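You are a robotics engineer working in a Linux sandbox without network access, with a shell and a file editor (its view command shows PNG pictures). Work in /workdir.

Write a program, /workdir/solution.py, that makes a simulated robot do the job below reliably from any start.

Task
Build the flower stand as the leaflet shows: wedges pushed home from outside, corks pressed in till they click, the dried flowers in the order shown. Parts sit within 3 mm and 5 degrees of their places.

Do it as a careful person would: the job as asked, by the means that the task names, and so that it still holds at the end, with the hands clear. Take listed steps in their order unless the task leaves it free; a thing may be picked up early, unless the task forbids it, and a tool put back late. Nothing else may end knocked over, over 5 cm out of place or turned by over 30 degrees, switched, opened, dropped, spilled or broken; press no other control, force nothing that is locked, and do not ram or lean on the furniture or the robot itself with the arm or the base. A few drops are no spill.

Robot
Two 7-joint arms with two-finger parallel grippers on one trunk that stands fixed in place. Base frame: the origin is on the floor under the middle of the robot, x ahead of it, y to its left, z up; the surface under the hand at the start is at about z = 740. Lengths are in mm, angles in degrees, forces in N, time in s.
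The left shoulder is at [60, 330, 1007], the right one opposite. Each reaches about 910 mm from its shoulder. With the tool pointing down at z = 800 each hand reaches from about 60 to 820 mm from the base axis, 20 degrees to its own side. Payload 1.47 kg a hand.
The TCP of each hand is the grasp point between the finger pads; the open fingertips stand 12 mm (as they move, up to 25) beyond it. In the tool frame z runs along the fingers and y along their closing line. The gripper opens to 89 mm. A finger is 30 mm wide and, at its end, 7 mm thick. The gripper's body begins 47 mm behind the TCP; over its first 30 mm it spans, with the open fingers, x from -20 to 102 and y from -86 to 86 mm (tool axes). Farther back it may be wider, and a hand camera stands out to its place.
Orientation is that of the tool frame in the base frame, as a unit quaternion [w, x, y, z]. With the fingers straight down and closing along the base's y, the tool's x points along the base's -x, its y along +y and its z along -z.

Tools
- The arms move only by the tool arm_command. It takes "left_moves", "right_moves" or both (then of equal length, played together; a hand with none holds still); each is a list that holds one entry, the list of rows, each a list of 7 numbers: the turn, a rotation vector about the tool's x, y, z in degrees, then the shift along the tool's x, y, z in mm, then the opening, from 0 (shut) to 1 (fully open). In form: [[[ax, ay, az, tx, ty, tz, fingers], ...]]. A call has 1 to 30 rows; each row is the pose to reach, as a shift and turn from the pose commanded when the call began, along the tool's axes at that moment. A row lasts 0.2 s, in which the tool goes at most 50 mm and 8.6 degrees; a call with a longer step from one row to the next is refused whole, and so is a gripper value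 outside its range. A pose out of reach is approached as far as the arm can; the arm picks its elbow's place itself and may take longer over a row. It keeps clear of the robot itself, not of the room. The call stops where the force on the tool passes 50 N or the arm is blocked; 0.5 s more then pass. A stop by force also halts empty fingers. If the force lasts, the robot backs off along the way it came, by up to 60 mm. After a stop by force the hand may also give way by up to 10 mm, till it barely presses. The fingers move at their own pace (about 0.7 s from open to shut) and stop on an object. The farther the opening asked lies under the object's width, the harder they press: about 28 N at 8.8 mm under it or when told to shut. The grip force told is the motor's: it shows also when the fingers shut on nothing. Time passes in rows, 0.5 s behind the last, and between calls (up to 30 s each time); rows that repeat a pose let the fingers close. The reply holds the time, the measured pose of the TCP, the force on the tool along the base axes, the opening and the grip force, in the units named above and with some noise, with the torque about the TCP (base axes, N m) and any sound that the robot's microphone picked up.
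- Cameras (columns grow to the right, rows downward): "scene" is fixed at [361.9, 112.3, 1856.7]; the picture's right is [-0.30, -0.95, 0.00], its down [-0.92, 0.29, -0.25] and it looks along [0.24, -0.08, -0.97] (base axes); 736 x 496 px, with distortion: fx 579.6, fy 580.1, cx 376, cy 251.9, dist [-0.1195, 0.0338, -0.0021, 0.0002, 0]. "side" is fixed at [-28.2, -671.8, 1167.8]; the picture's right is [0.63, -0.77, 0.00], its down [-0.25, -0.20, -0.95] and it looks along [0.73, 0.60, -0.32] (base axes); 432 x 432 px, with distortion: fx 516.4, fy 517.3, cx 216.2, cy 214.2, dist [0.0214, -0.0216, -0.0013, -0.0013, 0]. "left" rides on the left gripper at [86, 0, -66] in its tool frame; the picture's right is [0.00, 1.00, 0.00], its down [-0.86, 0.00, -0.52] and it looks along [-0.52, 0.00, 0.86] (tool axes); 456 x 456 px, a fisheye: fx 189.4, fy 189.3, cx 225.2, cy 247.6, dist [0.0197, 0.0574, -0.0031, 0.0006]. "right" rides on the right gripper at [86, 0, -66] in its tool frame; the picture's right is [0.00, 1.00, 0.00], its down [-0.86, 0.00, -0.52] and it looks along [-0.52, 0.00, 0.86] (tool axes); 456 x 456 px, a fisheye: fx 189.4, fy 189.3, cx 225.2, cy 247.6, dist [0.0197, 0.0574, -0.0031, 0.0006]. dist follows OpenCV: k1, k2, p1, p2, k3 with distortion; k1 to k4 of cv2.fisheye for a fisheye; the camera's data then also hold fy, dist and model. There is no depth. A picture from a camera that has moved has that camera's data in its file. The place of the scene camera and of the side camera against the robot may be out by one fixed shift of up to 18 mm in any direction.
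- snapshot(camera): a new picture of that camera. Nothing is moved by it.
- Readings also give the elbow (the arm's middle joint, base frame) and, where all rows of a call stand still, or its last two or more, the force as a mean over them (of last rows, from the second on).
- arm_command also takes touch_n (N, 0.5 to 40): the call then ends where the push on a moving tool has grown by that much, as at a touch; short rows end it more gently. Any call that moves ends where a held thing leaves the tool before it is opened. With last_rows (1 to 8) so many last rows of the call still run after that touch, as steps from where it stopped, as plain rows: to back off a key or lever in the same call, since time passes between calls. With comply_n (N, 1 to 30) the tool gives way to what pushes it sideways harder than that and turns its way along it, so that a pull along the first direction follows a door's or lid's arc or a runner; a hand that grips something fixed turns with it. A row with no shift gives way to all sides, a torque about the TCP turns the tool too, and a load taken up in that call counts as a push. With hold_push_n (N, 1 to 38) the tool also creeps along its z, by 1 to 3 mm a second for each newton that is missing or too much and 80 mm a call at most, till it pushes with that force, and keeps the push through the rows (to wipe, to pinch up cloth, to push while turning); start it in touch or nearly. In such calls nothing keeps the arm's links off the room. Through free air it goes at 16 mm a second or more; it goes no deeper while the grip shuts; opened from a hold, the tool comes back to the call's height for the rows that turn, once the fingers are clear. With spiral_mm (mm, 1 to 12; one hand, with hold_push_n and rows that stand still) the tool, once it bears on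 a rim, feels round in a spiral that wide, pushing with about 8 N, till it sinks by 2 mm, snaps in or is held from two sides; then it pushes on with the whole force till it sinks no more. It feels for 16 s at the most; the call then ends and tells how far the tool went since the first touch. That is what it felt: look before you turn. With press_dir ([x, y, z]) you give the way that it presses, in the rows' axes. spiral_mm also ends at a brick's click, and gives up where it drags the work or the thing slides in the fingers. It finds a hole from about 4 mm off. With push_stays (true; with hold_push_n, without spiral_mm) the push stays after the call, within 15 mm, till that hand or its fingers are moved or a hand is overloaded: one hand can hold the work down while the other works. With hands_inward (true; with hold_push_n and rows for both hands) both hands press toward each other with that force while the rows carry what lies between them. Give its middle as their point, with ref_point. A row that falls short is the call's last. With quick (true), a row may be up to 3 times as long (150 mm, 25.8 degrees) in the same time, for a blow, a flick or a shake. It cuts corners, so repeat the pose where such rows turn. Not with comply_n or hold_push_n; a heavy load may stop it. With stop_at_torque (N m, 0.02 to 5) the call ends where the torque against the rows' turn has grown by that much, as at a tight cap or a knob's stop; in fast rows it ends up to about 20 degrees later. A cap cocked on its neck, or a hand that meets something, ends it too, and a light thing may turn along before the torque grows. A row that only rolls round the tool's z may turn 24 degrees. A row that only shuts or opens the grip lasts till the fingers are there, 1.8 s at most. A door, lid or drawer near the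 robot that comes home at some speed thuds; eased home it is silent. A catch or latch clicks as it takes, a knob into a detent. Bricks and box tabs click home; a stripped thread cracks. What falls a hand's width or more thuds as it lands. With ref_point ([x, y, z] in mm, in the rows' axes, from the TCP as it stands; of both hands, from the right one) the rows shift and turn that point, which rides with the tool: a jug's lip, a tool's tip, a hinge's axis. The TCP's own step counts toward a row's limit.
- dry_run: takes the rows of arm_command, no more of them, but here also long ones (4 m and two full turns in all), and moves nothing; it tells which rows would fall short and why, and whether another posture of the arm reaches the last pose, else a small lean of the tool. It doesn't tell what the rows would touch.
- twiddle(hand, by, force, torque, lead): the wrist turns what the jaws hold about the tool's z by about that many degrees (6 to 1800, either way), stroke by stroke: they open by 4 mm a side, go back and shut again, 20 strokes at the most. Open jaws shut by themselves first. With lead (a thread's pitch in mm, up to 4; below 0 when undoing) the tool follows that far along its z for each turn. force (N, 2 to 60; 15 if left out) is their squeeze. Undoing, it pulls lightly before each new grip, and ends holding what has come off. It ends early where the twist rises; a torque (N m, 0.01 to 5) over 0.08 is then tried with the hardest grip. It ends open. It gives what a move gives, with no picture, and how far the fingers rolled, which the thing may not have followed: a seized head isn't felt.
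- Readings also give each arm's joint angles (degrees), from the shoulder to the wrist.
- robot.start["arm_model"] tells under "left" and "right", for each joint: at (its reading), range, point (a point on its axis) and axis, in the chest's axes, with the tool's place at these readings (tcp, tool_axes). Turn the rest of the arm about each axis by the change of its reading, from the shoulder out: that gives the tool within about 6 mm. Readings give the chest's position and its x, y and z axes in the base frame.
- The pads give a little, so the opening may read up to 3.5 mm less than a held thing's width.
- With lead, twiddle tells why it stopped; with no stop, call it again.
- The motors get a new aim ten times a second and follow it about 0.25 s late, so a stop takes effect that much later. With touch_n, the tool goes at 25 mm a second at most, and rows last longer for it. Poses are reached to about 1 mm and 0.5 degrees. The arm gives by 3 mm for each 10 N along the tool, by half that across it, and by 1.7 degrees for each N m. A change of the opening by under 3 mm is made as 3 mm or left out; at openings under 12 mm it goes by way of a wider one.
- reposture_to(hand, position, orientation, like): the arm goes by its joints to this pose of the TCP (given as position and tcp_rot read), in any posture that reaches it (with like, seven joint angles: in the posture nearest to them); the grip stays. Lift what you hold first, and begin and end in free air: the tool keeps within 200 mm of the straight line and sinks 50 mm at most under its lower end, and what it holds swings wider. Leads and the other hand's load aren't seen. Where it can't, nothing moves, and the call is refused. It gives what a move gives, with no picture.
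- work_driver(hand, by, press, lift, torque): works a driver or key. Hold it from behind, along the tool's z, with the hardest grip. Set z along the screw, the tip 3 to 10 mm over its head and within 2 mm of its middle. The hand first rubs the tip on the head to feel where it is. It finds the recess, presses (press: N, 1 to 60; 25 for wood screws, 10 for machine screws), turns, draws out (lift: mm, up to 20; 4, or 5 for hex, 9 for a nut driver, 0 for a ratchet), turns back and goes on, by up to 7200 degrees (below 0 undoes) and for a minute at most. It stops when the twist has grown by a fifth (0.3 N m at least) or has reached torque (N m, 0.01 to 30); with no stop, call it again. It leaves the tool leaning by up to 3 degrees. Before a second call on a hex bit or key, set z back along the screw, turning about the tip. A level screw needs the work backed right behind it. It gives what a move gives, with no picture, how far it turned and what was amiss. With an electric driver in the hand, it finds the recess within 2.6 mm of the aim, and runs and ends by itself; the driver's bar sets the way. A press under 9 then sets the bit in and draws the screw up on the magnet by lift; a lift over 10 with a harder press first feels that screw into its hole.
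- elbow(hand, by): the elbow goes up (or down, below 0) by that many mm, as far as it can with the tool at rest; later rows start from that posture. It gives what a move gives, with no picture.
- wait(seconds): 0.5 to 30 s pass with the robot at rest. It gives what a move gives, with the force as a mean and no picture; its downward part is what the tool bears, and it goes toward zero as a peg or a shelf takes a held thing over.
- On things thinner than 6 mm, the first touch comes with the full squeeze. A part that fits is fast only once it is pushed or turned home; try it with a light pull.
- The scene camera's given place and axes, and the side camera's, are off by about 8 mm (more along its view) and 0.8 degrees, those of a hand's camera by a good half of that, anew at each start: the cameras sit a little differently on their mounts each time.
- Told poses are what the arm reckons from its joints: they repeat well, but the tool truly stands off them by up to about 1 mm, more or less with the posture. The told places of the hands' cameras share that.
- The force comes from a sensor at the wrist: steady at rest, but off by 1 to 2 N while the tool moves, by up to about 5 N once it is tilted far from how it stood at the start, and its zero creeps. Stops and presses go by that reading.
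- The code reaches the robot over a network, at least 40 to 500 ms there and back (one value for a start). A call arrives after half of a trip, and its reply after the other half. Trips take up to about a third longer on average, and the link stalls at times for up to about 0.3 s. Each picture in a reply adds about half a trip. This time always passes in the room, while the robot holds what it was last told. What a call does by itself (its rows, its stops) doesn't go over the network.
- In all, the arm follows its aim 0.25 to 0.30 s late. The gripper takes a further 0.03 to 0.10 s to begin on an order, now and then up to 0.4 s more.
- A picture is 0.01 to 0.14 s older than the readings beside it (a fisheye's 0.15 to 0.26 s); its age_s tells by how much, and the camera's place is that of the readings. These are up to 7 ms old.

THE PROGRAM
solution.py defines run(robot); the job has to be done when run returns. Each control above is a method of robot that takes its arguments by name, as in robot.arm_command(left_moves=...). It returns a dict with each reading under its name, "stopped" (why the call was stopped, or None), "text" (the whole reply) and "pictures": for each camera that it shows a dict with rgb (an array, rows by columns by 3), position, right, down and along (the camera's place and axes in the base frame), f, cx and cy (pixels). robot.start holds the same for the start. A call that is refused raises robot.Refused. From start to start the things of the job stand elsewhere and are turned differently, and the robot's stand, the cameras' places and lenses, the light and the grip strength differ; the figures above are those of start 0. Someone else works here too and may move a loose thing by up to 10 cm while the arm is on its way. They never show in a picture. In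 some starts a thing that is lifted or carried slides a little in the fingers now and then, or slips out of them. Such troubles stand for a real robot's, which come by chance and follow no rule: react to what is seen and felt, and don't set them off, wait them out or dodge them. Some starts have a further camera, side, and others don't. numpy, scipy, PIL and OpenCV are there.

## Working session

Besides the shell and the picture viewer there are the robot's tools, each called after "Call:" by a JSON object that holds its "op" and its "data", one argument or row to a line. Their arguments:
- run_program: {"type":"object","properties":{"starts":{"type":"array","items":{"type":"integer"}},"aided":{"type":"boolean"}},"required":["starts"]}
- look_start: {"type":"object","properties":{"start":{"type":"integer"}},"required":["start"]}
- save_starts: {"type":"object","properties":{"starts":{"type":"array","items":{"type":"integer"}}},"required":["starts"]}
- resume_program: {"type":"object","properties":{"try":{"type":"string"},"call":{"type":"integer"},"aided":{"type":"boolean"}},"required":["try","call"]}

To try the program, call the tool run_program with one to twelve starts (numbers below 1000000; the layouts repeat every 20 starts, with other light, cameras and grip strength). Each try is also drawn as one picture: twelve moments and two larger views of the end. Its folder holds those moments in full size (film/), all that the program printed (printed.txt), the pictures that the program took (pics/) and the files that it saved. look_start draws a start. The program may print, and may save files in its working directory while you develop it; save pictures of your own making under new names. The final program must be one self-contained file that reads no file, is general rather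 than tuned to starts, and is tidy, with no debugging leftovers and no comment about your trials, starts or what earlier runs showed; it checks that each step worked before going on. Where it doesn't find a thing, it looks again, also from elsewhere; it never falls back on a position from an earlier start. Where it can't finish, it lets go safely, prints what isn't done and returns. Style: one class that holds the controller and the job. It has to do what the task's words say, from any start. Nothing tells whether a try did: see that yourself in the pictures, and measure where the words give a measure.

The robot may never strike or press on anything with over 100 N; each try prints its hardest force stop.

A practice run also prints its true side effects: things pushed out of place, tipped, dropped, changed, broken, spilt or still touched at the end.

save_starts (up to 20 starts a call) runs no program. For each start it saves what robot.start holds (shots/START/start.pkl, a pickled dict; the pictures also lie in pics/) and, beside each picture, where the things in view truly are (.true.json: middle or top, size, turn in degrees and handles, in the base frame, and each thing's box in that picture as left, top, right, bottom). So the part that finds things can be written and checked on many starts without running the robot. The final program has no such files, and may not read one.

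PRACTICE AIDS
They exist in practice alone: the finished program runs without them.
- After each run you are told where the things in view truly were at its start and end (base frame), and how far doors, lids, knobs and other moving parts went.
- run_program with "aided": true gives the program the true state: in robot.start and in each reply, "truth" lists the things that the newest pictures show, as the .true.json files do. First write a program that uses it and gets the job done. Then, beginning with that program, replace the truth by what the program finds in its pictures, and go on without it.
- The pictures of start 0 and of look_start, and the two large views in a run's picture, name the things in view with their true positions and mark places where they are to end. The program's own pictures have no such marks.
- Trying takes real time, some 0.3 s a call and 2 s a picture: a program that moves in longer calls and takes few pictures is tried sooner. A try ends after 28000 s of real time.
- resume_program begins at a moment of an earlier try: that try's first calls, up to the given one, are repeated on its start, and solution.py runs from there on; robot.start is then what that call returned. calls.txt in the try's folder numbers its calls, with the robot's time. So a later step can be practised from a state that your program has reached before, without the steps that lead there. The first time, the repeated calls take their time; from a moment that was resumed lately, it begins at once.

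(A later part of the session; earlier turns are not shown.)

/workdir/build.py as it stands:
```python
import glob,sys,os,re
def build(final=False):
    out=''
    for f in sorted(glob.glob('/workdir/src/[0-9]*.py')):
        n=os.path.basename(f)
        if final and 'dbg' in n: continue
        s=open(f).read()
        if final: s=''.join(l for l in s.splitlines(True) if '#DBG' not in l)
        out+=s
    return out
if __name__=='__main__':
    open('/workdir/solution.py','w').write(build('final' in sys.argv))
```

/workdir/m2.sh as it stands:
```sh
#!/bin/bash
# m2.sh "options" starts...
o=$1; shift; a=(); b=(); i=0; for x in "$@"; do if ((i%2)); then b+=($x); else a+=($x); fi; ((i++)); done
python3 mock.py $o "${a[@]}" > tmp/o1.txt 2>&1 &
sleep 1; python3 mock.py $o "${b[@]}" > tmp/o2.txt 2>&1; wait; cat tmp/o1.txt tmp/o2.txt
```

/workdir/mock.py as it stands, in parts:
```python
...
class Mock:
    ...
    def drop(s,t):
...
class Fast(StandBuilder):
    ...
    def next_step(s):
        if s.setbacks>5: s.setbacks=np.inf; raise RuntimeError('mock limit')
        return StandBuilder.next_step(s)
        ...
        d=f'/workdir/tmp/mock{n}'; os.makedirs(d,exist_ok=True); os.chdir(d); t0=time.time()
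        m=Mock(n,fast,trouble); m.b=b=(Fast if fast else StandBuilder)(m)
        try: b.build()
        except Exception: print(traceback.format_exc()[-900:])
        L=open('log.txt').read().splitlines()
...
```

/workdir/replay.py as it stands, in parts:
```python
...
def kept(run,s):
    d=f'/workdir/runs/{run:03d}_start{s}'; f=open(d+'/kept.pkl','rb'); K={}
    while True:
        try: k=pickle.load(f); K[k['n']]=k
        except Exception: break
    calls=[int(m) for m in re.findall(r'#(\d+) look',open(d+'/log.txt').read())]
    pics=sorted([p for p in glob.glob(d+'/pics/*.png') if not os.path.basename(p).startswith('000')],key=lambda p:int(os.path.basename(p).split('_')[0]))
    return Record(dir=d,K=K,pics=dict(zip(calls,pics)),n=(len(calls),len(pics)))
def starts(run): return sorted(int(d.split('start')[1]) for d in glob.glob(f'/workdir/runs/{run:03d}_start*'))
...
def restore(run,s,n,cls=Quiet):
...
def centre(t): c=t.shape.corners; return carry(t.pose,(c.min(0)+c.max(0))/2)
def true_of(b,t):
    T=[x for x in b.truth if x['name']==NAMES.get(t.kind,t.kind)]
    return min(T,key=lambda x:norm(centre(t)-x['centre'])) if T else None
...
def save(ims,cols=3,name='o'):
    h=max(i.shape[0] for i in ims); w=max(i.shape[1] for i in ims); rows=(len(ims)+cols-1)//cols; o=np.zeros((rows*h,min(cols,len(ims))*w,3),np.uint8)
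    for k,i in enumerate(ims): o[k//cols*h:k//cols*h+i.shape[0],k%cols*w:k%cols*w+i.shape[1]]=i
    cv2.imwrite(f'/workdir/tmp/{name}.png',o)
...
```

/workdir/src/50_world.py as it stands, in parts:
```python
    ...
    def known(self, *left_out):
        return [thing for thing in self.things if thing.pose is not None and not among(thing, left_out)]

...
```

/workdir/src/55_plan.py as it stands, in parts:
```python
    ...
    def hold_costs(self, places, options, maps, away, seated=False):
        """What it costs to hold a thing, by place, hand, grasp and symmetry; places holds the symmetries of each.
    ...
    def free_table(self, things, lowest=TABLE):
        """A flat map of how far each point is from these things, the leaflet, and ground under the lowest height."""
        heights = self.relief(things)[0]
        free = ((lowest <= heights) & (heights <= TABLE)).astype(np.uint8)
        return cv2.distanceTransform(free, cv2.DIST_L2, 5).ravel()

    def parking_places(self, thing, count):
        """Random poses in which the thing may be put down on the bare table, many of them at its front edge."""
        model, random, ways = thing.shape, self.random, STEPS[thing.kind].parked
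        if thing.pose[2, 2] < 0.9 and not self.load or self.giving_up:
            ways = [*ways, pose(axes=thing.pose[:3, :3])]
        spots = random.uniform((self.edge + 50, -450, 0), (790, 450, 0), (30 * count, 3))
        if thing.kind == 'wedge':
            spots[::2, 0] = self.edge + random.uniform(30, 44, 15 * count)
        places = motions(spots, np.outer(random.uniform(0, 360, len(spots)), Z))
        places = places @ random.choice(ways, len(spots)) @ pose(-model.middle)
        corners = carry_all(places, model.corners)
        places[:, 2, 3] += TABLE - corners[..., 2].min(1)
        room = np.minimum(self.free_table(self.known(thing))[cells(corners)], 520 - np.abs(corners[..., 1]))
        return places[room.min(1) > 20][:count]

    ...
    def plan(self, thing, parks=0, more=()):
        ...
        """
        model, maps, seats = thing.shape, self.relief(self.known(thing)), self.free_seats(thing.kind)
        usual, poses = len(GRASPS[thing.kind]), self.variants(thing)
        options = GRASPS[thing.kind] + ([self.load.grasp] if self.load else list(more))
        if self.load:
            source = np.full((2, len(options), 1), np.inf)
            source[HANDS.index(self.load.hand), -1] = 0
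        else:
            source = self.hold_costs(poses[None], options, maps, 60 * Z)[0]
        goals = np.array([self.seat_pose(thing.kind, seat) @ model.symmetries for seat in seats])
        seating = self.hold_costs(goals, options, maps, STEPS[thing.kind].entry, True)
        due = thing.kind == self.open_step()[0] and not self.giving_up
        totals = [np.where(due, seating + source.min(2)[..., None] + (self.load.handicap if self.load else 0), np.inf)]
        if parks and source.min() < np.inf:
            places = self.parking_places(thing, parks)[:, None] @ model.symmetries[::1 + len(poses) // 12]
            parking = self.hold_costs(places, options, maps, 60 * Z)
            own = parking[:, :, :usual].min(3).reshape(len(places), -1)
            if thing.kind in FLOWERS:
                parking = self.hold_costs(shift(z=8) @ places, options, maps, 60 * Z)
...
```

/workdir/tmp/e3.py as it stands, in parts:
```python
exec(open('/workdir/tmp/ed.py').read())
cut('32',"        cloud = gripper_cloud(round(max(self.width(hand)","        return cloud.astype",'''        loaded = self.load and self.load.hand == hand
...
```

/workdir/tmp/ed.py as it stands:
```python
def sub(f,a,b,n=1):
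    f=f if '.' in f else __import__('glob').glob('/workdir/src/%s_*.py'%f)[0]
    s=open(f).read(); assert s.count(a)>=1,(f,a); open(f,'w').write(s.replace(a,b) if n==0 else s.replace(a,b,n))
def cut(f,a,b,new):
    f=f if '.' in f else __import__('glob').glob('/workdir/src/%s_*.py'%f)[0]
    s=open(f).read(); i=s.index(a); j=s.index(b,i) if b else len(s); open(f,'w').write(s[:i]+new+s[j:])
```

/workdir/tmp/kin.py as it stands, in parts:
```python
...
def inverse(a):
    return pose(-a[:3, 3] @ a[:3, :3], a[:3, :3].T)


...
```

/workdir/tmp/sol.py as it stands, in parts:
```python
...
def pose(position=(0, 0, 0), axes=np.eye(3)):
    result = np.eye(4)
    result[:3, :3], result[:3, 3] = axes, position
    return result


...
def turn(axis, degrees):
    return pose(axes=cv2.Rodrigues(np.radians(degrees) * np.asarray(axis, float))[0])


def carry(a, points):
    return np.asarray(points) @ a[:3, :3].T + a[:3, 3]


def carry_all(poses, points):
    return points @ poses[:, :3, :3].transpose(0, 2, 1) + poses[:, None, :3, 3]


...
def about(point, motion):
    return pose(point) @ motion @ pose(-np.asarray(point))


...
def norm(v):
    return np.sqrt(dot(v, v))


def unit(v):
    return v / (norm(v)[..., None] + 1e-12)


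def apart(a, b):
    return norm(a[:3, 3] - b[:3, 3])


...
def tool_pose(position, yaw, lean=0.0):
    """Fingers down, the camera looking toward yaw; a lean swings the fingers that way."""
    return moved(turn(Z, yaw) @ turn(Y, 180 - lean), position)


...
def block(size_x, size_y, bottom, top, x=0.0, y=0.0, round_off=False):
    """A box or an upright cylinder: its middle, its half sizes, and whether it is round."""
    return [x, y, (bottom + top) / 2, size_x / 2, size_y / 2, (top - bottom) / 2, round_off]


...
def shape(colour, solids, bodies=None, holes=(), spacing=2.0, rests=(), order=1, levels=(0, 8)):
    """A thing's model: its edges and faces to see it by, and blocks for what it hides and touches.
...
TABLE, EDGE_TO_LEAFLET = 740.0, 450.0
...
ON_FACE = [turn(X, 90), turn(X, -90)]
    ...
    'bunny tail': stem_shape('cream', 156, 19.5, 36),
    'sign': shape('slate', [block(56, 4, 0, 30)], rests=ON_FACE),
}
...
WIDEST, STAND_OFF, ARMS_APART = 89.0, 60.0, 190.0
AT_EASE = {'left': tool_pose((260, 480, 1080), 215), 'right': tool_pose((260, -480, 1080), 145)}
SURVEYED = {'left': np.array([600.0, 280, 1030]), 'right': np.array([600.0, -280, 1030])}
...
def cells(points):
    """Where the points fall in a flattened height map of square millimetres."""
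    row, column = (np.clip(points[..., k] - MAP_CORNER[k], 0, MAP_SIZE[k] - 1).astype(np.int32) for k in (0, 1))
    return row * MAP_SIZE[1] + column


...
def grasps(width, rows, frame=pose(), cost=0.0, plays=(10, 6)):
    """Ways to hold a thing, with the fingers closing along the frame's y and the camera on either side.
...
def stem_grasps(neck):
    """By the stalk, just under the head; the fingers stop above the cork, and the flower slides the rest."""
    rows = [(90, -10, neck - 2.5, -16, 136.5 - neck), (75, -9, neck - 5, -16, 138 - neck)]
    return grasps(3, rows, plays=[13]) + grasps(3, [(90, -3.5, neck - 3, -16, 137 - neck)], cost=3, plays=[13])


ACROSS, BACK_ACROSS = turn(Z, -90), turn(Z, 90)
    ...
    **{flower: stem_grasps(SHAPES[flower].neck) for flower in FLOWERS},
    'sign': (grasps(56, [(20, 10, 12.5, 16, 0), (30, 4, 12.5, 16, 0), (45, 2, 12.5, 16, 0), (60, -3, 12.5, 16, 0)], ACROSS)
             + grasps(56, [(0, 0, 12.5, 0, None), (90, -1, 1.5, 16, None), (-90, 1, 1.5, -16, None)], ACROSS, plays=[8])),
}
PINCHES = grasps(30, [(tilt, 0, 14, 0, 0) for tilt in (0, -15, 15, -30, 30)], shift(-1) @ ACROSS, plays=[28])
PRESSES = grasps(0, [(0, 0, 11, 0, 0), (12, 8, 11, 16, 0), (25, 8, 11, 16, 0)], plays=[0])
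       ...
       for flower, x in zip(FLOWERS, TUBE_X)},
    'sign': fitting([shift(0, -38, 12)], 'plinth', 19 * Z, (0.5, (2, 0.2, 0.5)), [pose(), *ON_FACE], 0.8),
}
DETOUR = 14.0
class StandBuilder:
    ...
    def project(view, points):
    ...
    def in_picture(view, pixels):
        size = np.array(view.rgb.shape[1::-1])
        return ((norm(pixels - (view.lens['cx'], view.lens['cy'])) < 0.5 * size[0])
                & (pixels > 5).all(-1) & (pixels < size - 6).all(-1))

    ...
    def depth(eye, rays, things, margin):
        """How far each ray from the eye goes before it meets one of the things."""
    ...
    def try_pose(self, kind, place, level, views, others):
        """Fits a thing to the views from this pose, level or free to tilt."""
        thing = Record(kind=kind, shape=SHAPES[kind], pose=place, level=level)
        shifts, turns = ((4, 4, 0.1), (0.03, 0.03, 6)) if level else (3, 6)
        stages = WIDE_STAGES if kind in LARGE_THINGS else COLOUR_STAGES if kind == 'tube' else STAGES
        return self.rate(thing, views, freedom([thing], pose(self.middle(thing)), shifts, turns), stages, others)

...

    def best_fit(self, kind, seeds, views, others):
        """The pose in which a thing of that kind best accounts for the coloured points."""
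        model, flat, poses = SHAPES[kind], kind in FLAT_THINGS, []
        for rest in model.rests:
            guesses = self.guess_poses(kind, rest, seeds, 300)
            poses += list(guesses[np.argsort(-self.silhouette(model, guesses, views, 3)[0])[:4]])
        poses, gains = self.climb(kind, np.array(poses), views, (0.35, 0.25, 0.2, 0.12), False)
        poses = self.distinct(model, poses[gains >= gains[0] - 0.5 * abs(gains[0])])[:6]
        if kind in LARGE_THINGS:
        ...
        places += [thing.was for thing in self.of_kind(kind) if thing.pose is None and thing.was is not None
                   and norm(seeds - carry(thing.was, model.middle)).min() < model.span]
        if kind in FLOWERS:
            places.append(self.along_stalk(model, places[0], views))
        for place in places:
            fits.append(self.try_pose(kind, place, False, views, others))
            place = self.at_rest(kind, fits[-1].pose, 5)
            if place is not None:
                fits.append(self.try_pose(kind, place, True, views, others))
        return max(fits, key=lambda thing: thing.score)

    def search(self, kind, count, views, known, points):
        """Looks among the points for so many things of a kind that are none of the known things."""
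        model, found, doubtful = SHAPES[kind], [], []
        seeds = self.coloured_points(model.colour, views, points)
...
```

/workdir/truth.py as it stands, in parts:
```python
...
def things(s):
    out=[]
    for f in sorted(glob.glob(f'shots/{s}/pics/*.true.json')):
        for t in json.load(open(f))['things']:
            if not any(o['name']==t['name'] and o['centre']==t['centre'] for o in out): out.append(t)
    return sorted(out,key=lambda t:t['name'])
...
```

```bash
cd /workdir; sleep 45; cat tmp/o1.txt tmp/o2.txt | grep -v "^ *$" | grep -v "is built"; pgrep -f mock.py
```

```text
== 0: sim 901s cpu 36 real 46 calls 396 missing [] parks 1
== 2: sim 731s cpu 27 real 36 calls 348 missing [] parks 0
    94 fell short left [ 602. -130.  911.] [ 38.  65.  11.  28. -10.  87.  58.]
== 4: sim 784s cpu 29 real 38 calls 361 missing [] parks 1
Not done: lavender, billy button, globe amaranth, bunny tail, sign (mock limit).
== 6: sim 879s cpu 50 real 60 calls 382 missing ['lavender', 'billy button', 'globe amaranth', 'bunny tail', 'sign'] parks 4
    287 OPEN HIT gripper/table | 287 HIT gripper/table [465. 313. 767.] | 336 OPEN HIT gripper/table | 336 HIT gripper/table [688.  35. 767.] | 398 dropped lavender 19
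    794.0 no way was found to move the lavender | 807.3 no way was found to move the lavender | 821.3 no way was found to move the lavender | 838.6 no way was found to move the lavender | 855.4 no way was found to move the lavender | 872.3 no way was found to move the lavender | 872.3 mock limit
== 8: sim 894s cpu 33 real 43 calls 405 missing [] parks 2
== 10: sim 828s cpu 29 real 39 calls 376 missing [] parks 1
== 12: sim 1364s cpu 74 real 88 calls 568 missing [] parks 8
== 14: sim 863s cpu 26 real 35 calls 396 missing [] parks 0
== 16: sim 1029s cpu 40 real 50 calls 451 missing [] parks 4
== 18: sim 951s cpu 28 real 37 calls 422 missing [] parks 2
== 1: sim 962s cpu 34 real 45 calls 425 missing [] parks 2
== 3: sim 953s cpu 32 real 43 calls 425 missing [] parks 2
    538 fell short right [ 656. -252.  931.] [  6.  63. -13.  24.  21. 115.  19.] | 539 fell short right [ 658. -251.  932.] [  6.  63. -13.  24.  21. 115.  19.] | 543 fell short right [ 656. -252.  931.] [  2.  63.   3.  24.   8. 115.  26.]
== 5: sim 1247s cpu 83 real 97 calls 528 missing [] parks 6
    251 HIT gripper/table [470. 394. 767.]
== 7: sim 1144s cpu 61 real 74 calls 484 missing [] parks 5
== 9: sim 1237s cpu 64 real 78 calls 523 missing [] parks 6
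    335 OPEN HIT gripper/table | 335 HIT gripper/table [663. 159. 767.] | 396 OPEN HIT gripper/table | 396 HIT gripper/table [688.  51. 767.] | 471 OPEN HIT gripper/table | 471 HIT gripper/table [633. 108. 767.]
== 11: sim 887s cpu 41 real 51 calls 395 missing [] parks 2
== 13: sim 1069s cpu 55 real 66 calls 453 missing [] parks 4
    77 HIT (reposture) gripper/ground | 80 HIT (reposture) gripper/ground | 1044 fell short right [551. -68. 934.] [ 49.   8. -23. 121.   8.  34. 162.]
== 15: sim 1062s cpu 55 real 66 calls 464 missing [] parks 5
== 17: sim 903s cpu 34 real 45 calls 413 missing [] parks 1
```

```bash
cd /workdir; grep -E "PLAN|way out|SETBACK" tmp/mock6/log.txt | grep -i laven | head -30 | cut -c1-170; grep -B6 -A2 "dropped lav" tmp/mock6/log.txt | cut -c1-170; grep -B4 -A4 "gripper/ground" tmp/mock13/log.txt | cut -c1-170;  grep -B5 -A3 "fell short" tmp/mock13/log.txt | cut -c1-170; grep -B5 -A6 "fell short" tmp/mock3/log.txt | cut -c1-170
```

```text
 239.3 way out wedge 2385 [ inf  inf 15.  10.2 10.2 10.2 10.2 10.2 10.2 10.2 10.2 10.2 10.2] ['lavender', 'globe amaranth', 'bunny tail']
 305.0 way out wedge 2380 [ inf  inf 15.9 15.9 15.9 15.9 15.9 15.9 15.9 15.9 15.9 15.9] ['lavender', 'globe amaranth']
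 357.4 way out wedge 2483 [ inf 15.3 15.3 15.3 15.3 15.3 15.3 15.3 15.3 15.3 15.3] ['lavender']
 357.4 way out lavender 6 [2.5] []
 357.4 PLAN lavender right seat None cost 24.7 grasp 3  [ 700. -298.  890.] park [655.  65. 741.]
 794.0 way out lavender 6 [inf inf inf] []
 794.0 PLAN lavender left seat 0 cost inf grasp 0  [643. -51. 747.] 
 794.0 SETBACK no way was found to move the lavender
 807.3 way out lavender 6 [inf inf inf] []
 807.3 PLAN lavender left seat 0 cost inf grasp 0  [643. -51. 747.] 
 807.3 SETBACK no way was found to move the lavender
 821.3 way out lavender 6 [inf inf inf] []
 821.3 PLAN lavender left seat 0 cost inf grasp 0  [643. -51. 747.] 
 821.3 SETBACK no way was found to move the lavender
 838.6 way out lavender 6 [inf inf inf] []
 838.6 PLAN lavender left seat 0 cost inf grasp 0  [643. -51. 747.] 
 838.6 SETBACK no way was found to move the lavender
 855.4 way out lavender 6 [inf inf inf] []
 855.4 PLAN lavender left seat 0 cost inf grasp 0  [643. -51. 747.] 
 855.4 SETBACK no way was found to move the lavender
 872.3 way out lavender 6 [inf inf inf] []
 872.3 PLAN lavender left seat 0 cost inf grasp 0  [643. -51. 747.] 
 872.3 SETBACK no way was found to move the lavender
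 380.4    #171 r rows1 [ 700.1 -316.9  853.8] lean 75 J [-29  66  18  59  52  91  56] F [0, 0, 0] T None w 3.0  
 382.3    #172 r rows5 [ 699.8 -316.8  898.8] lean 75 J [-30  61  18  61  53  92  59] F [0, 0, 0] T None w 3.0  
 386.9    #173 r rows18 [ 692.  -211.8  948.2] lean 54 J [-18  50  21  61  36  87  21] F [0, 0, 0] T None w 3.0  
 391.4    #174 r rows18 [677.  -96.3 926.1] lean 25 J [ -2  47  26  63   7  76 -40] F [0, 0, 0] T None w 3.0  
 395.9    #175 r rows18 [669.4 -38.4 789.6] lean 13 J [  4  53  27  74 -11  54 -71] F [0, 0, 0] T None w 3.0  
 397.2    #176 r rows6 touch_n=3 [669.2 -38.3 783.7] lean 13 J [  4  54  27  74 -11  53 -71] F [0, 0, 0] T None w 3.0 force changed: load/globe amaranth 
 397.2 MOCK dropped lavender 19
 399.5    #177 r rows7 [670.9 -51.3 842.2] lean 13 J [  2  49  28  73 -10  59 -72] F [0, 0, 0] T None w 16.0  
 401.8    #178 r rows6 [670.9 -51.3 967.1] lean 13 J [  4  44  30  60  -8  76 -71] F [0, 0, 0] T None w 89.0  
  70.7    #37 look right
  70.7 check post 1.00/1.00
  70.7 drag right [642. -78.] 52 [585. -47.] -58
  74.0    #38 l rows8 [ 516.7  420.2 1148.4] lean 6 J [ 30  -3 -43  90   4  90 108] F [0, 0, 0] T None w 89.0  
  74.0 MOCK HIT (reposture) gripper/ground
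  76.9    #39 l repost [ 383.8  483.5 1161.3] lean 10 J [ -3 -22 -22 105   2  95  53] F [0, 0, 0] T None w 89.0  
  76.9 MOCK HIT (reposture) gripper/ground
  79.8    #40 l repost [ 260.  480. 1155.] lean 0 J [-37 -40   0 120   0 100  -2] F [0, 0, 0] T None w 89.0  
  81.5    #41 l rows4 [ 259.8  480.  1079.9] lean 0 J [-37 -45   0 135   0  90  -2] F [0, 0, 0] T None w 89.0  
  86.1    #42 r rows18 [ 564.  -148.8  911.1] lean 0 J [ 11  16  10 107  -3  58 -30] F [0, 0, 0] T None w 32.0  
  86.1    #43 look right
1030.0    #433 look right
1033.7    #434 r rows12 touch_n=3 [ 527.1 -184.7  778.3] lean 20 J [ 23  32 -11 105  18  63  19] F [0, 0, 0] T None w 66.0  
1034.8    #435 r rows1 [ 527.1 -184.6  778.4] lean 20 J [ 23  32 -11 105  18  63  19] F [0, 0, 0] T None w 56.0  
1036.7    #436 r rows5 [ 527.  -184.6  823.5] lean 20 J [ 23  27 -12 104  16  68  20] F [0, 0, 0] T None w 56.0  
1041.0    #437 r rows17 [ 551.8 -117.6  919.7] lean 7 J [ 41  12 -20 112  10  52 111] F [0, 0, 0] T None w 56.0  
1041.0 MOCK fell short right [551. -68. 934.] [ 49.   8. -23. 121.   8.  34. 162.]
1043.5    #438 r rows16 [552.3 -74.1 932. ] lean 18 J [ 49   8 -23 121   8  34 162] F [0, 0, 0] T None w 56.0  
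1044.7    #439 r rows1 [552.3 -74.2 932.3] lean 18 J [ 49   8 -23 121   8  34 162] F [0, 0, 0] T None w 56.0  
1046.8    #440 r repost [551.1 -68.1 884.4] lean 20 J [ 53  12 -25 125  15  25 164] F [0, 0, 0] T None w 56.0  
 522.1    #234 look right
 522.1 check tube 1.00/1.00
 526.6    #235 r rows15 [ 628.  -241.8  832.3] lean 0 J [   2   29    8  101   -5   50 -148] F [0, 0, 0] T None w 89.0  
 526.6    #236 look right
 533.0    #237 r rows25 [ 668.6 -247.6  937.9] lean 13 J [  8  43  -5  59   9  90 -65] F [0, 0, 0] T None w 89.0  
 533.0 MOCK fell short right [ 656. -252.  931.] [  6.  63. -13.  24.  21. 115.  19.]
 537.9    #238 r rows24 [ 657.7 -251.3  931.7] lean 24 J [  6  63 -13  24  21 116  19] F [0, 0, 0] T None w 89.0  
 537.9 MOCK fell short right [ 658. -251.  932.] [  6.  63. -13.  24.  21. 115.  19.]
 539.1    #239 r rows1 [ 657.7 -251.3  931.7] lean 24 J [  6  63 -13  24  21 116  19] F [0, 0, 0] T None w 89.0  
 541.4    #240 r repost [ 655.8 -251.9  906. ] lean 25 J [  2  58   3  39   8 106  25] F [0, 0, 0] T None w 89.0  
 541.4    #241 look right
 541.4 MOCK fell short right [ 656. -252.  931.] [  2.  63.   3.  24.   8. 115.  26.]
 543.2    #242 r rows26 [ 655.8 -252.   931. ] lean 25 J [  2  63   3  24   8 115  26] F [0, 0, 0] T None w 89.0  
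 544.4    #243 r rows1 [ 655.6 -252.   931. ] lean 25 J [  2  63   3  24   8 115  26] F [0, 0, 0] T None w 89.0  
 547.2    #244 r repost [ 675.3 -219.3  937.8] lean 23 J [-2 37  6 72 19 78 64] F [0, 0, 0] T None w 89.0  
 550.0    #245 r repost [ 601.5 -248.5  908.5] lean 25 J [ -6  11  10 119  30  40 101] F [0, 0, 0] T None w 89.0  
 551.7    #246 r rows4 [ 601.5 -248.4  833.5] lean 25 J [ -7  19  11 122  35  30  94] F [0, 0, 0] T None w 89.0  
 551.7    #247 look right
```

```bash
cd /workdir; cat > tmp/e4.py <<'EOF'
exec(open('/workdir/tmp/ed.py').read())
sub('55',"""        corners = carry_all(places, model.corners)
        places[:, 2, 3] += TABLE - corners[..., 2].min(1)
        room = np.minimum(self.free_table(self.known(thing))[cells(corners)], 520 - np.abs(corners[..., 1]))
""","""        points = carry_all(places, np.r_[model.corners, random.choice(model.cloud, 50)])
        places[:, 2, 3] += TABLE - points[:, :len(model.corners), 2].min(1)
        room = np.minimum(self.free_table(self.known(thing))[cells(points)], 520 - np.abs(points[..., 1]))
""")
sub('17',"""    return grasps(3, rows, plays=[13]) + grasps(3, [(90, -3.5, neck - 3, -16, 137 - neck)], cost=3, plays=[13])
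""","""    lying = [(90, -3.5, neck - 3, -16, 137 - neck), (90, -2, 85, 0, None), (90, -2, 50, 0, None)]
    return grasps(3, rows, plays=[13]) + grasps(3, lying, cost=3, plays=[13])
""")
sub('15',"AT_EASE = {'left': tool_pose((260, 480, 1080), 215), 'right': tool_pose((260, -480, 1080), 145)}","AT_EASE = {'left': tool_pose((260, 460, 1080), 215), 'right': tool_pose((260, -460, 1080), 145)}")
EOF
python3 tmp/e4.py; python3 build.py; cat src/40_see.py src/14_tint.py; grep -n "confirm sign\|keep.*sight\|PLAN sign" runs/009_start36/log.txt | tail -8
```

```text
    # ------------------------------------------------------------ cameras

    def take_view(self, hand, picture):
        """A hand camera's picture, with the camera's pose as the calibrated mount gives it."""
        left, _, right = np.linalg.svd(np.c_[picture['right'], picture['down'], picture['along']])
        self.mounts.setdefault(hand, inverse(self.tool(hand)) @ pose(picture['position'], left @ right))
        rgb = cv2.GaussianBlur(picture['rgb'].astype(np.float32), (0, 0), 0.6)
        gripper = Record(pose=self.tool(hand), shape=gripper_shape(round(self.width(hand))))
        view = Record(hand=hand, pose=gripper.pose @ self.mounts[hand], lens=picture, rgb=rgb, gripper=gripper,
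                      shades=cv2.transform(rgb, SHADES) / np.percentile(rgb[60:280, 80:-80], 80), colours={})
        if hand not in self.rays:
            self.rays[hand] = self.pixel_rays(view)
        return view

    def pixel_rays(self, view):
        """The rays of every second pixel in the camera's axes; they are zero outside the picture's circle."""
        lens, (rows, columns) = view.lens, view.rgb.shape[:2]
        pixels = np.stack(np.meshgrid(np.arange(0.5, columns, 2), np.arange(0.5, rows, 2)), -1)
        flat = (pixels - (lens['cx'], lens['cy'])) / (lens['f'], lens['fy'])
        angles = np.linspace(0, 1.5, 300)
        angle = np.interp(norm(flat), angles * np.polyval([*lens['dist'][::-1], 1], angles ** 2), angles)[..., None]
        rays = np.concatenate([unit(flat) * np.sin(angle), np.cos(angle)], -1)
        return (rays * self.in_picture(view, pixels)[..., None]).astype(np.float32)

    @staticmethod
    def project(view, points):
        lens, camera = view.lens, view.pose.astype(points.dtype)
        local = (points - camera[:3, 3]) @ camera[:3, :3]
        off_axis = np.sqrt(local[..., 0] ** 2 + local[..., 1] ** 2) + 1e-6
        angle = np.minimum(np.arctan2(off_axis, local[..., 2]), 1.5)
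        (k1, k2, k3, k4), square = map(float, lens['dist']), angle * angle
        scale = angle * (1 + square * (k1 + square * (k2 + square * (k3 + square * k4)))) / off_axis
        return np.stack([lens['f'] * scale * local[..., 0] + lens['cx'],
                         lens['fy'] * scale * local[..., 1] + lens['cy']], -1).astype(np.float32)

    @staticmethod
    def in_picture(view, pixels):
        size = np.array(view.rgb.shape[1::-1])
        return ((norm(pixels - (view.lens['cx'], view.lens['cy'])) < 0.5 * size[0])
                & (pixels > 5).all(-1) & (pixels < size - 6).all(-1))

    @staticmethod
    def depth(eye, rays, things, margin):
        """How far each ray from the eye goes before it meets one of the things."""
        result = np.full(len(rays), np.inf)
        for thing in things:
            toward = carry(thing.pose, thing.shape.middle) - eye
            along = rays @ toward
            gap = toward @ toward - (thing.shape.radius + 4) ** 2
            near = gap < np.maximum(along, 0) ** 2
            if near.any():
                result[near] = np.minimum(result[near], first_hit(
                    thing.shape.solids, carry(inverse(thing.pose), eye), rays[near] @ thing.pose[:3, :3], margin))
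        return result

    def find_edge(self, views):
        """Measures how far ahead the table begins: there the views show a step in shade all along."""
        ahead = np.arange(300.0, 560)
        ground = np.stack(np.meshgrid(ahead, np.arange(-500.0, 500, 10), TABLE), -1)[:, :, 0]
        steps = counts = 0
        for view in views:
            pixels = self.project(view, ground)
            seen = self.in_picture(view, pixels) & (pixels[..., 1] < 290) & (norm(ground - view.pose[:3, 3]) < 450)
            shades, seen = cv2.remap(view.shades, pixels, None, cv2.INTER_LINEAR), seen[:, 8:] & seen[:, :-8]
            steps += (np.minimum(norm(shades[:, 8:] - shades[:, :-8]), 0.15) * seen).sum(0)
            counts += seen.sum(0)
        self.edge = ahead[4 + np.argmax(np.convolve(steps / (counts + 20), np.hanning(15), 'same'))]

    def balance_white(self, hand, views):
        """Takes the commonest bright colour that the camera saw on the table for neutral."""
        ground = np.meshgrid(self.edge + np.arange(30, 430, 8), np.arange(-600.0, 600, 8), TABLE)
        ground = np.stack(ground, -1).reshape(-1, 3)
        colours = []
        for view in views:
            pixels = self.project(view, ground)
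            column, row = pixels[self.in_picture(view, pixels) & (pixels[:, 1] < 290)].astype(int).T
            colours.append(view.rgb[row, column] + 1)
        colours = np.concatenate(colours)
        colours = colours[(colours[:, 1] > np.percentile(colours[:, 1], 40)) & (colours.max(1) < 250)]
        tints = np.log(colours) @ TINTS[:2].T
        alike = np.ones(len(tints), bool)
        for _ in range(4):
            alike = (np.abs(tints - np.median(tints[alike], 0)) < (0.1, 0.03)).all(1)
        self.whites[hand] = np.median(colours[alike], 0).astype(np.float32)

    def colour_map(self, view, colour):
        """How much each pixel speaks for (1) or against (-1) that colour."""
        if not view.colours:
            smooth = cv2.GaussianBlur(view.rgb, (0, 0), 0.7) / self.whites[view.hand]
            red, green, blue = cv2.split(np.log(smooth + 0.03))
            unclipped = np.maximum(red, green + np.minimum(green - blue, 0.2))
            view.tints = cv2.transform(cv2.merge([np.where(view.rgb[..., 0] > 248, unclipped, red), green, blue]), TINTS)
        if colour not in view.colours:
            bounds = cv2.split(cv2.transform(view.tints, np.array(COLOURS[colour])))
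            votes = np.clip(np.minimum.reduce(bounds), -1, 1)
            view.colours[colour] = (votes + cv2.erode(votes, None)) / 2 if colour == 'oak' else votes
        return view.colours[colour]

    # ------------------------------------------------------------ fitting models to pictures

    def visible_edges(self, view, thing, others):
        """The edge samples of the thing that the view should show, and how far each can be trusted."""
        model, eye = thing.shape.edges, view.pose[:3, 3]
        rays = model.points - carry(inverse(thing.pose), eye)
        distance = norm(rays)
        rays = rays / distance[:, None]
        facing = -dot(model.normals, rays[:, None])
        wide = model.widths * facing * (view.lens['f'] / distance)[:, None]
        outline = (facing[:, 0] > 0) != (facing[:, 1] > 0)
        crease = ~model.smooth & (facing > 0).all(1)
        chosen = np.flatnonzero((outline | crease) & (np.abs(dot(rays, model.tangents)) < 0.95))
        chosen = chosen[self.in_picture(view, self.project(view, carry(thing.pose, model.points[chosen])))]
        world = rays[chosen] @ thing.pose[:3, :3].T
        free = np.minimum(self.depth(eye, world, [thing, *others], -0.7), self.depth(eye, world, [view.gripper], 2.0))
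        chosen = chosen[free > distance[chosen]]
        narrow = ~model.smooth & (np.where(outline, wide.max(1), wide.min(1)) < 3.5)
        trust = np.where(narrow, np.where(outline, 0.4, 0.15), 1.0)
        return Record(view=view, thing=thing, chosen=chosen, outline=outline[chosen], trust=trust[chosen])

    def measure_edges(self, edges, reach, by_colour):
        """Finds how many pixels each edge sample lies from the edge in the picture, and how clear that is."""
        view, model, place = edges.view, edges.thing.shape.edges, edges.thing.pose
        points, tangents = carry(place, model.points[edges.chosen]), model.tangents[edges.chosen] @ place[:3, :3].T
        rays = points - view.pose[:3, 3]
        across = unit(np.cross(rays, tangents))
        across *= np.sign(dot(across, model.normals[edges.chosen].sum(1) @ place[:3, :3].T))[:, None]
        pixel = norm(rays)[:, None] / view.lens['f']
        at = self.project(view, points)
        step = self.project(view, points + pixel * across) - at
        aside = 1.3 * unit(self.project(view, points + pixel * tangents) - at)
        offsets = np.arange(-reach - 1.5, reach + 1.6, 0.5, dtype=np.float32)
        line = at[:, None] + offsets[:, None] * step[:, None]
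        picture = self.colour_map(view, edges.thing.shape.colour) if by_colour else view.shades
        strips = [cv2.remap(picture, line + side * aside[:, None], None, cv2.INTER_LINEAR) for side in (-1, 0, 1)]
        profile = sum(strips) / 3
        if by_colour:
            slope = np.maximum(profile[:, :-4] - profile[:, 4:], 0) * edges.outline[:, None] * 0.3
        else:
            slope = norm(profile[:, 4:] - profile[:, :-4])
        peaks = (slope[:, 1:-1] >= slope[:, :-2]) & (slope[:, 1:-1] > slope[:, 2:])
        best = 1 + np.argmax(peaks * np.sqrt(slope[:, 1:-1]) * np.exp(-(offsets[3:-3] / reach) ** 2), 1)
        rows = np.arange(len(best))
        before, top, after = (slope[rows, best + k] for k in (-1, 0, 1))
        edges.offset = offsets[best + 2] + 0.25 * np.clip((after - before) / (2 * top - before - after + 1e-6), -1, 1)
        slant = 0 if by_colour else norm((strips[2] - strips[0])[rows, best + 2])
        edges.clear = peaks[rows, best - 1] * top ** 2 / (top ** 2 + 2 * slant ** 2 + 0.05 ** 2)
        edges.points, edges.across = points, across / pixel

    def fit(self, things, views, freedoms, stages, others=()):
        """Moves things and cameras, as far as the freedoms let them, till the models' edges lie on the pictures'.

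        Returns the edge samples as last measured.
        """
        spread = np.concatenate([freedom.spread for freedom in freedoms])
        total, samples = np.zeros(len(spread)), []
        for number, (reach, by_colour) in enumerate(stages):
            if number % 2 == 0:
                samples = [self.visible_edges(view, thing, [other for other in (*things, *others) if other is not thing])
                           for view in views for thing in things]
                samples = [edges for edges in samples if len(edges.chosen)]
            if not samples:
                break
            for edges in samples:
                self.measure_edges(edges, reach, by_colour)
            slopes = np.concatenate([np.concatenate([self.edge_slopes(edges, freedom) for freedom in freedoms], 1)
                                     for edges in samples])
            offsets = np.concatenate([edges.offset for edges in samples])
            weights = np.concatenate([edges.clear * edges.trust for edges in samples])
            change = np.zeros(len(spread))
            for scale in (reach, reach / 2, reach / 3, reach / 3):
                weighted = slopes.T * (weights / (1 + ((offsets - slopes @ change) / scale) ** 2) ** 2)
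                change = np.linalg.solve(weighted @ slopes + np.diag(spread ** -2.0),
                                         weighted @ offsets - total / spread ** 2)
            total += change
            for edges, moves in zip(samples, np.split(slopes @ change, np.cumsum([len(e.chosen) for e in samples]))):
                edges.offset -= moves
            for freedom, twist in zip(freedoms, change.reshape(-1, 6)):
                motion = pose(twist[:3]) @ turn(twist[3:], 1)
                freedom.motion = freedom.motion @ motion
                for member in freedom.members:
                    frame = member.pose if freedom.frame is None else freedom.frame
                    member.pose = frame @ motion @ inverse(frame) @ member.pose
                if freedom.frame is not None:
                    freedom.frame = moved(freedom.frame, freedom.frame[:3, :3] @ twist[:3])
        return samples

    @staticmethod
    def agreement(samples, things):
        """The share of the things' edges that the pictures bear out."""
        samples = [edges for edges in samples if among(edges.thing, things)]
        borne = sum(edges.trust @ (edges.clear * np.exp(-edges.offset ** 2)) for edges in samples)
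        return borne / (sum(edges.trust.sum() for edges in samples) + 5)

    @staticmethod
    def edge_slopes(edges, freedom):
        """How many pixels the edge samples move for each mm and degree of a freedom."""
        for member, sign in ((edges.thing, 1), (edges.view, -1)):
            if among(member, freedom.members):
                frame = member.pose if freedom.frame is None else freedom.frame
                across = sign * edges.across @ frame[:3, :3]
                return np.c_[across, np.radians(np.cross(carry(inverse(frame), edges.points), across))]
        return np.zeros((len(edges.chosen), 6))

    def fill(self, thing, views):
        """By what share more of the thing's area in view shows its colour than not."""
        points, normals = carry(thing.pose, thing.shape.faces.points), thing.shape.faces.normals @ thing.pose[:3, :3].T
        gain = total = 0
        for view in views:
            eye, pixels = view.pose[:3, 3], self.project(view, points)
            rays = unit(points - eye)
            free = self.depth(eye, rays, [*self.known(thing), view.gripper], 0.5) > norm(points - eye) - 2
            areas = np.maximum(-dot(normals, rays), 0) * free * self.in_picture(view, pixels)
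            areas *= np.minimum(1, 250 / norm(points - eye)) ** 6
            gain += areas @ cv2.remap(self.colour_map(view, thing.shape.colour), pixels[None], None, cv2.INTER_LINEAR)[0]
            total += areas.sum()
        return gain / (total + norm(normals).sum() / 27)


# ---------------------------------------------------------------- colours

SHADES = np.array([[0.33, 0.34, 0.33], [1, -1, 0], [-0.5, -0.5, 1]], np.float32)
TINTS = np.array([[1, 0, -1], [-0.5, 1, -0.5], [0, 1, 0]], np.float32)


def above(limit, softness, warm=0.0, green=0.0, light=0.0):
    """A soft bound on a pixel's tints, which are logarithms measured against the table's colour."""
    return np.array([warm, green, light, -limit], np.float32) / softness


def below(limit, softness, **tints):
    return -above(limit, softness, **tints)


COLOURS = {
    'oak': [above(0.17, 0.07, warm=1), above(-0.025, 0.015, green=1, warm=-0.06), below(0.2, 0.04, green=1)],
    'walnut': [above(0.09, 0.05, warm=1), below(-0.017, 0.012, green=1, warm=-0.04), above(-0.18, 0.04, green=1),
               below(-0.1, 0.2, light=1)],
    'glass': [above(0.028, 0.015, green=1), above(0.035, 0.015, green=1, warm=-0.2), below(0.2, 0.04, green=1),
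              above(-0.34, 0.05, warm=1)],
    'slate': [below(-0.075, 0.04, warm=1, light=0.03), below(0.035, 0.015, green=1), above(-0.06, 0.02, green=1)],
    'purple': [below(-0.13, 0.05, green=1), below(0.1, 0.1, warm=1)],
    'yellow': [above(0.22, 0.06, green=1), above(0.5, 0.1, warm=1)],
    'crimson': [below(-0.2, 0.06, green=1), above(0.25, 0.1, warm=1)],
    'cream': [above(0.018, 0.01, green=1), above(0.01, 0.04, warm=1), below(0.3, 0.05, warm=1)],
}

# The stages of a fit: how many pixels far it looks for an edge, and whether by colour or else by shade.
FINE_STAGES = [(4, False), (3, False), (2, False), (1.5, False)]
STAGES = [(5, True), (3, True), (3, False), (2, False), (1.5, False)]
COLOUR_STAGES = [(reach, True) for reach, _ in STAGES]
SHADE_STAGES = [(8, False), (6, False), *FINE_STAGES]
WIDE_STAGES = [(14, True), (12, True), (10, True), (7, True), *STAGES]
796: 978.8   confirm sign (498.1 -269.8 762.7) y-90 t0L ERR[-1.9 0.2 -0.3 y0 t0]
802: 990.3   keep 83 sight
808: 992.3   keep 84 sight
818: 998.2   keep 85 sight
828:1004.1   keep 86 sight
838:1010.1   keep 87 sight
847:1016.6   keep 88 sight
856:1030.0   keep 89 sight
```

```bash
cd /workdir; cat > tmp/sg.py <<'EOF'
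import sys; sys.path.insert(0,'/workdir')
from replay import *
ims={1:[],-1:[]}; data=[]
for run in (8,9):
  for s in starts(run):
    R=kept(run,s); cnt={1:0,-1:0}
    for n,k in R.K.items():
        if k['tag'] not in ('confirm','sight','inspect') or k['things'][-1]['pose'] is None: continue
        P=k['things'][-1]['pose']
        if not any(norm(v['tool'][:3,3]-P[:3,3])<230 for v in k['views']): continue
        try: b,views,k=restore(run,s,n)
        except Exception as e: continue
        t=b.things[-1]
        tr=true_of(b,t)
        if tr is None or norm(np.array(tr['centre'])-centre(t))>4: continue
        for v in views:
            eye=carry(inverse(t.pose),v.pose[:3,3])-15*Z; side=int(np.sign(eye[1])); d=norm(eye); c=abs(eye[1])/d
            if d>260 or c<.35 or cnt[side]>=3: continue
            g=np.stack(np.meshgrid(-side*np.arange(-32,32,.4),[2*side],np.arange(33,-3,-.4),indexing='xy'),-1)[0].transpose(1,0,2)
            W=carry(t.pose,g); px=b.project(v,W)
            if not b.in_picture(v,px).all(): continue
            r=unit(W[::6,::6].reshape(-1,3)-v.pose[:3,3]); fr=b.depth(v.pose[:3,3],r,[*b.known(t),v.gripper],0)>norm(W[::6,::6].reshape(-1,3)-v.pose[:3,3])
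            if fr.mean()<.6: continue
            im=cv2.remap(v.lens['rgb'],px,None,cv2.INTER_CUBIC)[...,::-1].copy(); cnt[side]+=1
            cv2.putText(im,f'{s} {d:.0f} {c:.2f}',(2,88),0,.35,(0,255,255),1); ims[side].append(im); data.append((run,s,n,side))
print(len(ims[1]),len(ims[-1]))
save(ims[-1][:40]+ims[1][:24],8)
EOF
python3 tmp/sg.py
```

```text
34 40
```

View /workdir/tmp/o.png

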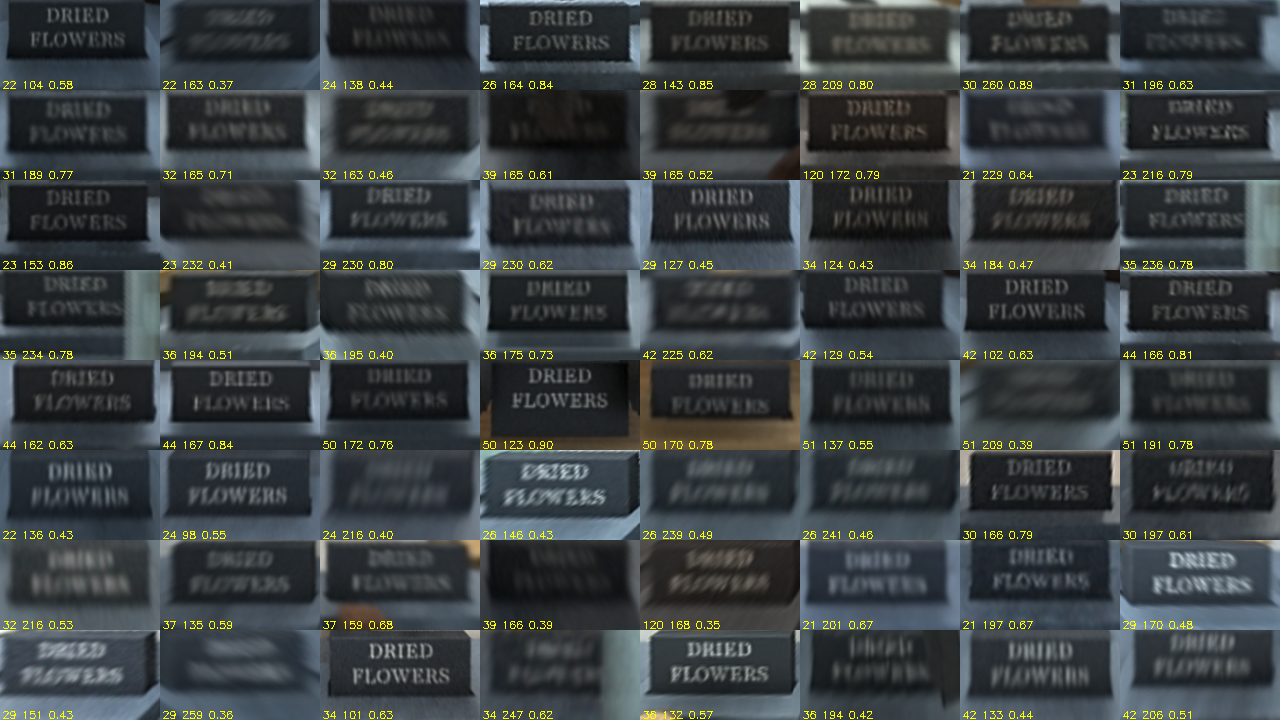

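```bash
cd /workdir; grep -H "PLAN sign" tmp/mock{0..19}/log.txt | cut -c1-120; cat > tmp/e5.py <<'EOF'
exec(open('/workdir/tmp/ed.py').read())
sub('12',"'sign': shape('slate', [block(56, 4, 0, 30)], rests=ON_FACE),","'sign': shape('slate', [block(56, 4, 0, 30)], rests=ON_FACE[:1], order=2),")
cut('17',"    'sign': (grasps(56","}\nPINCHES","""    'sign': (grasps(56, [(20, 10, 12.5, 16, 0), (30, 4, 12.5, 16, 0), (45, 2, 12.5, 16, 0), (60, -3, 12.5, 16, 0)], ACROSS)
             + grasps(56, [(60, -1, 12.5, 16, 0), (75, -1, 12.5, 16, 0)], ACROSS, cost=3, plays=[8])
             + grasps(56, [(0, 0, 12.5, 0, None), (90, -1, 1.5, 16, None)], ACROSS, plays=[8])),
""")
sub('17',"[pose(), *ON_FACE], 0.8),","[pose(), ON_FACE[0]], 0.8),")
sub('55',"            source = self.hold_costs(poses[None], options, maps, 60 * Z)[0]\n","""            source = self.hold_costs(poses[None], options, maps, 60 * Z)[0]
            source[..., 1:] += DETOUR / 2 * (thing.kind == 'sign')
""")
sub('45',"""                fits.append(self.try_pose(kind, place, True, views, others))
        return max(fits, key=lambda thing: thing.score)
""","""                fits.append(self.try_pose(kind, place, True, views, others))
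        best = max(fits, key=lambda thing: thing.score)
        if kind == 'sign' and abs(best.pose[2, 2]) < 0.7 and self.lettering(best.pose, views) < 0:
            best.pose = best.pose @ about(model.middle, turn(Y, 180))
        return best
""")
sub('45',"    def best_fit(self","""    def lettering(self, place, views):
        \"\"\"How much lighter a lying sign is near its top, where the lettering is, than at its foot.\"\"\"
        top = np.array([(x, 2 * np.sign(place[2, 1]), z) for x in range(-12, 13, 2) for z in range(22, 27)])
        bands, lighter = carry(place, [top, top * (1, 1, -1) + 30 * Z]), 0
        for view in views:
            shades = cv2.remap(view.shades, self.project(view, bands), None, cv2.INTER_LINEAR)[..., 0].mean(1)
            lighter += np.clip((shades[0] - shades[1]) / shades.sum(), -0.2, 0.2) / apart(view.pose, place) ** 2
        return lighter

    def best_fit(self""")
EOF
python3 tmp/e5.py; python3 build.py; grep -n "rests" src/*.py | cut -c1-160
```

```text
tmp/mock0/log.txt: 848.1 PLAN sign left seat 0 cost 3.5 grasp 2  [ 500. -270.  763.] 
tmp/mock1/log.txt: 910.1 PLAN sign left seat 0 cost 3.8 grasp 2  [ 500. -221.  763.] 
tmp/mock2/log.txt: 683.7 PLAN sign right seat 0 cost 9.5 grasp 6  [ 550. -320.  763.] 
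tmp/mock3/log.txt: 861.9 PLAN sign right seat None cost 19.4 grasp 16  [ 500. -371.  763.] park [ 691. -176.  740.]
tmp/mock3/log.txt: 908.1 PLAN sign right seat 0 cost 2.6 grasp 2  [ 691. -176.  755.] 
tmp/mock4/log.txt: 737.0 PLAN sign right seat 0 cost 2.8 grasp 2  [ 500. -170.  763.] 
tmp/mock5/log.txt:1207.7 PLAN sign left seat 0 cost 2.2 grasp 2  [ 499. -220.  763.] 
tmp/mock7/log.txt:1096.4 PLAN sign left seat 0 cost 3.8 grasp 2  [ 493. -167.  763.] 
tmp/mock8/log.txt: 822.3 PLAN sign left seat 0 cost 3.3 grasp 2  [ 500. -220.  763.] 
tmp/mock9/log.txt:1175.7 PLAN sign left seat 0 cost 3.5 grasp 2  [ 500. -270.  763.] 
tmp/mock10/log.txt: 767.4 PLAN sign right seat 0 cost 3.2 grasp 2  [ 550. -220.  763.] 
tmp/mock11/log.txt: 833.8 PLAN sign left seat 0 cost 3.4 grasp 2  [ 500. -220.  763.] 
tmp/mock12/log.txt:1267.2 PLAN sign right seat None cost 20.0 grasp 16  [ 500. -370.  763.] park [ 763. -217.  740.]
tmp/mock12/log.txt:1307.5 PLAN sign right seat 0 cost 1.9 grasp 2  [ 763. -217.  755.] 
tmp/mock13/log.txt: 983.9 PLAN sign right seat None cost 20.2 grasp 16  [ 500. -370.  763.] park [ 525. -184.  740.]
tmp/mock13/log.txt:1026.4 PLAN sign right seat 0 cost 1.8 grasp 2  [ 525. -184.  755.] 
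tmp/mock14/log.txt: 792.5 PLAN sign left seat 0 cost 3.3 grasp 2  [ 500. -220.  763.] 
tmp/mock15/log.txt:1014.6 PLAN sign right seat 0 cost 3.1 grasp 2  [ 499. -170.  763.] 
tmp/mock16/log.txt: 974.2 PLAN sign left seat 0 cost 3.9 grasp 2  [ 500. -270.  763.] 
tmp/mock17/log.txt: 858.8 PLAN sign right seat 0 cost 2.8 grasp 2  [ 550. -220.  763.] 
tmp/mock18/log.txt: 900.2 PLAN sign left seat 0 cost 3.4 grasp 2  [ 500. -270.  763.] 
src/10_build.py:98:def shape(colour, solids, bodies=None, holes=(), spacing=2.0, rests=(), order=1, levels=(0, 8)):
src/10_build.py:101:    The rests are the ways in which it can lie other than upright, the levels the heights over the table at which it
src/10_build.py:112:                  rests=np.array([pose(), *rests]), levels=np.array(levels),
src/12_kit.py:30:                 rests=[*ON_FACE, turn(Y, 18), turn(Y, -18), turn(X, 180) @ turn(Y, -28)],
src/12_kit.py:43:    model = shape(colour, solids, [bloom, stalk], spacing=4, rests=[lying], order=24)
src/12_kit.py:64:    'tube': shape('glass', [rod(25, 7, 92), rod(18, 1, 7)], spacing=3, rests=[turn(Y, 90), turn(Y, 72)], order=24,
src/12_kit.py:72:    'sign': shape('slate', [block(56, 4, 0, 30)], rests=ON_FACE[:1], order=2),
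src/17_grasp.py:87:                       SHAPES[flower].rests[1:], 5)
src/45_find.py:101:        ups = (model.rests[:, None] @ model.symmetries)[..., 2, :3].reshape(-1, 3)
src/45_find.py:103:            ups = (model.rests @ turn(Z, 180 - heading(place[2])))[:, 2, :3]
src/45_find.py:133:        poses = poses @ model.rests[1] @ pose(-head)
src/45_find.py:154:        for rest in model.rests:
src/50_world.py:17:        heights = {round(level + z - carry(rest, model.corners)[:, 2].min()) for rest in model.rests
```

```bash
cd /workdir; sed -i 's/if s.setbacks>5: s.setbacks/if s.setbacks>(12 if s.robot.trouble else 5): s.setbacks/' mock.py; python3 - <<'EOF'
exec(open('/workdir/tmp/ed.py').read())
sub('mock.py',"        m=Mock(n,fast,trouble); m.b=b=(Fast if fast else StandBuilder)(m)\n","""        m=Mock(n,fast,trouble); m.b=b=(Fast if fast else StandBuilder)(m)
        if 'signdrop' in sys.argv: t=m.things[-1]; t.pose=pose((600,0,760))@turn(Z,m.rng.uniform(0,360))@turn(X,90); m.drop(t)
""")
EOF
(./m2.sh "fast trouble signdrop" $(seq 20 39) > tmp/all.txt 2>&1 &) ; sleep 575; cat tmp/o1.txt tmp/o2.txt | grep -v "^ *$" | grep -v "is built" | cut -c1-700
```

```text
Not done: sign (the sign slipped out of the fingers).
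== 20: sim 5305s cpu 449 real 502 calls 2065 missing ['sign'] parks 106
    145 slid dark rail | 187 moved tube | 996 slid sign | 1470 slipped sign | 1766 slipped sign | 2334 slipped sign | 2523 slipped sign | 3170 slid sign | 3627 slid sign | 4280 slipped sign | 4612 slid sign | 5266 slipped sign
    1765.9 the sign slipped out of the fingers | 2333.9 the sign slipped out of the fingers | 2523.3 the sign slipped out of the fingers | 4279.7 the sign slipped out of the fingers
Not done: sign (the sign slipped out of the fingers).
== 21: sim 4987s cpu 419 real 465 calls 1982 missing ['sign'] parks 104
    70 moved post | 160 slid post | 558 slid tube | 558 HIT load/parts tray [ 635. -248.  856.] | 1151 slid sign | 1264 slid sign | 1486 slid sign | 1752 slipped sign | 1821 slid sign | 2217 slid sign | 2338 HIT gripper/table [ 535. -407.  761.] | 2404 slipped sign | 2468 slid sign | 2592 slipped sign
    72.4 moved | 2404.3 the sign slipped out of the fingers | 2591.6 the sign slipped out of the fingers | 3497.5 the sign slipped out of the fingers | 3971.2 the sign slipped out of the fingers
```

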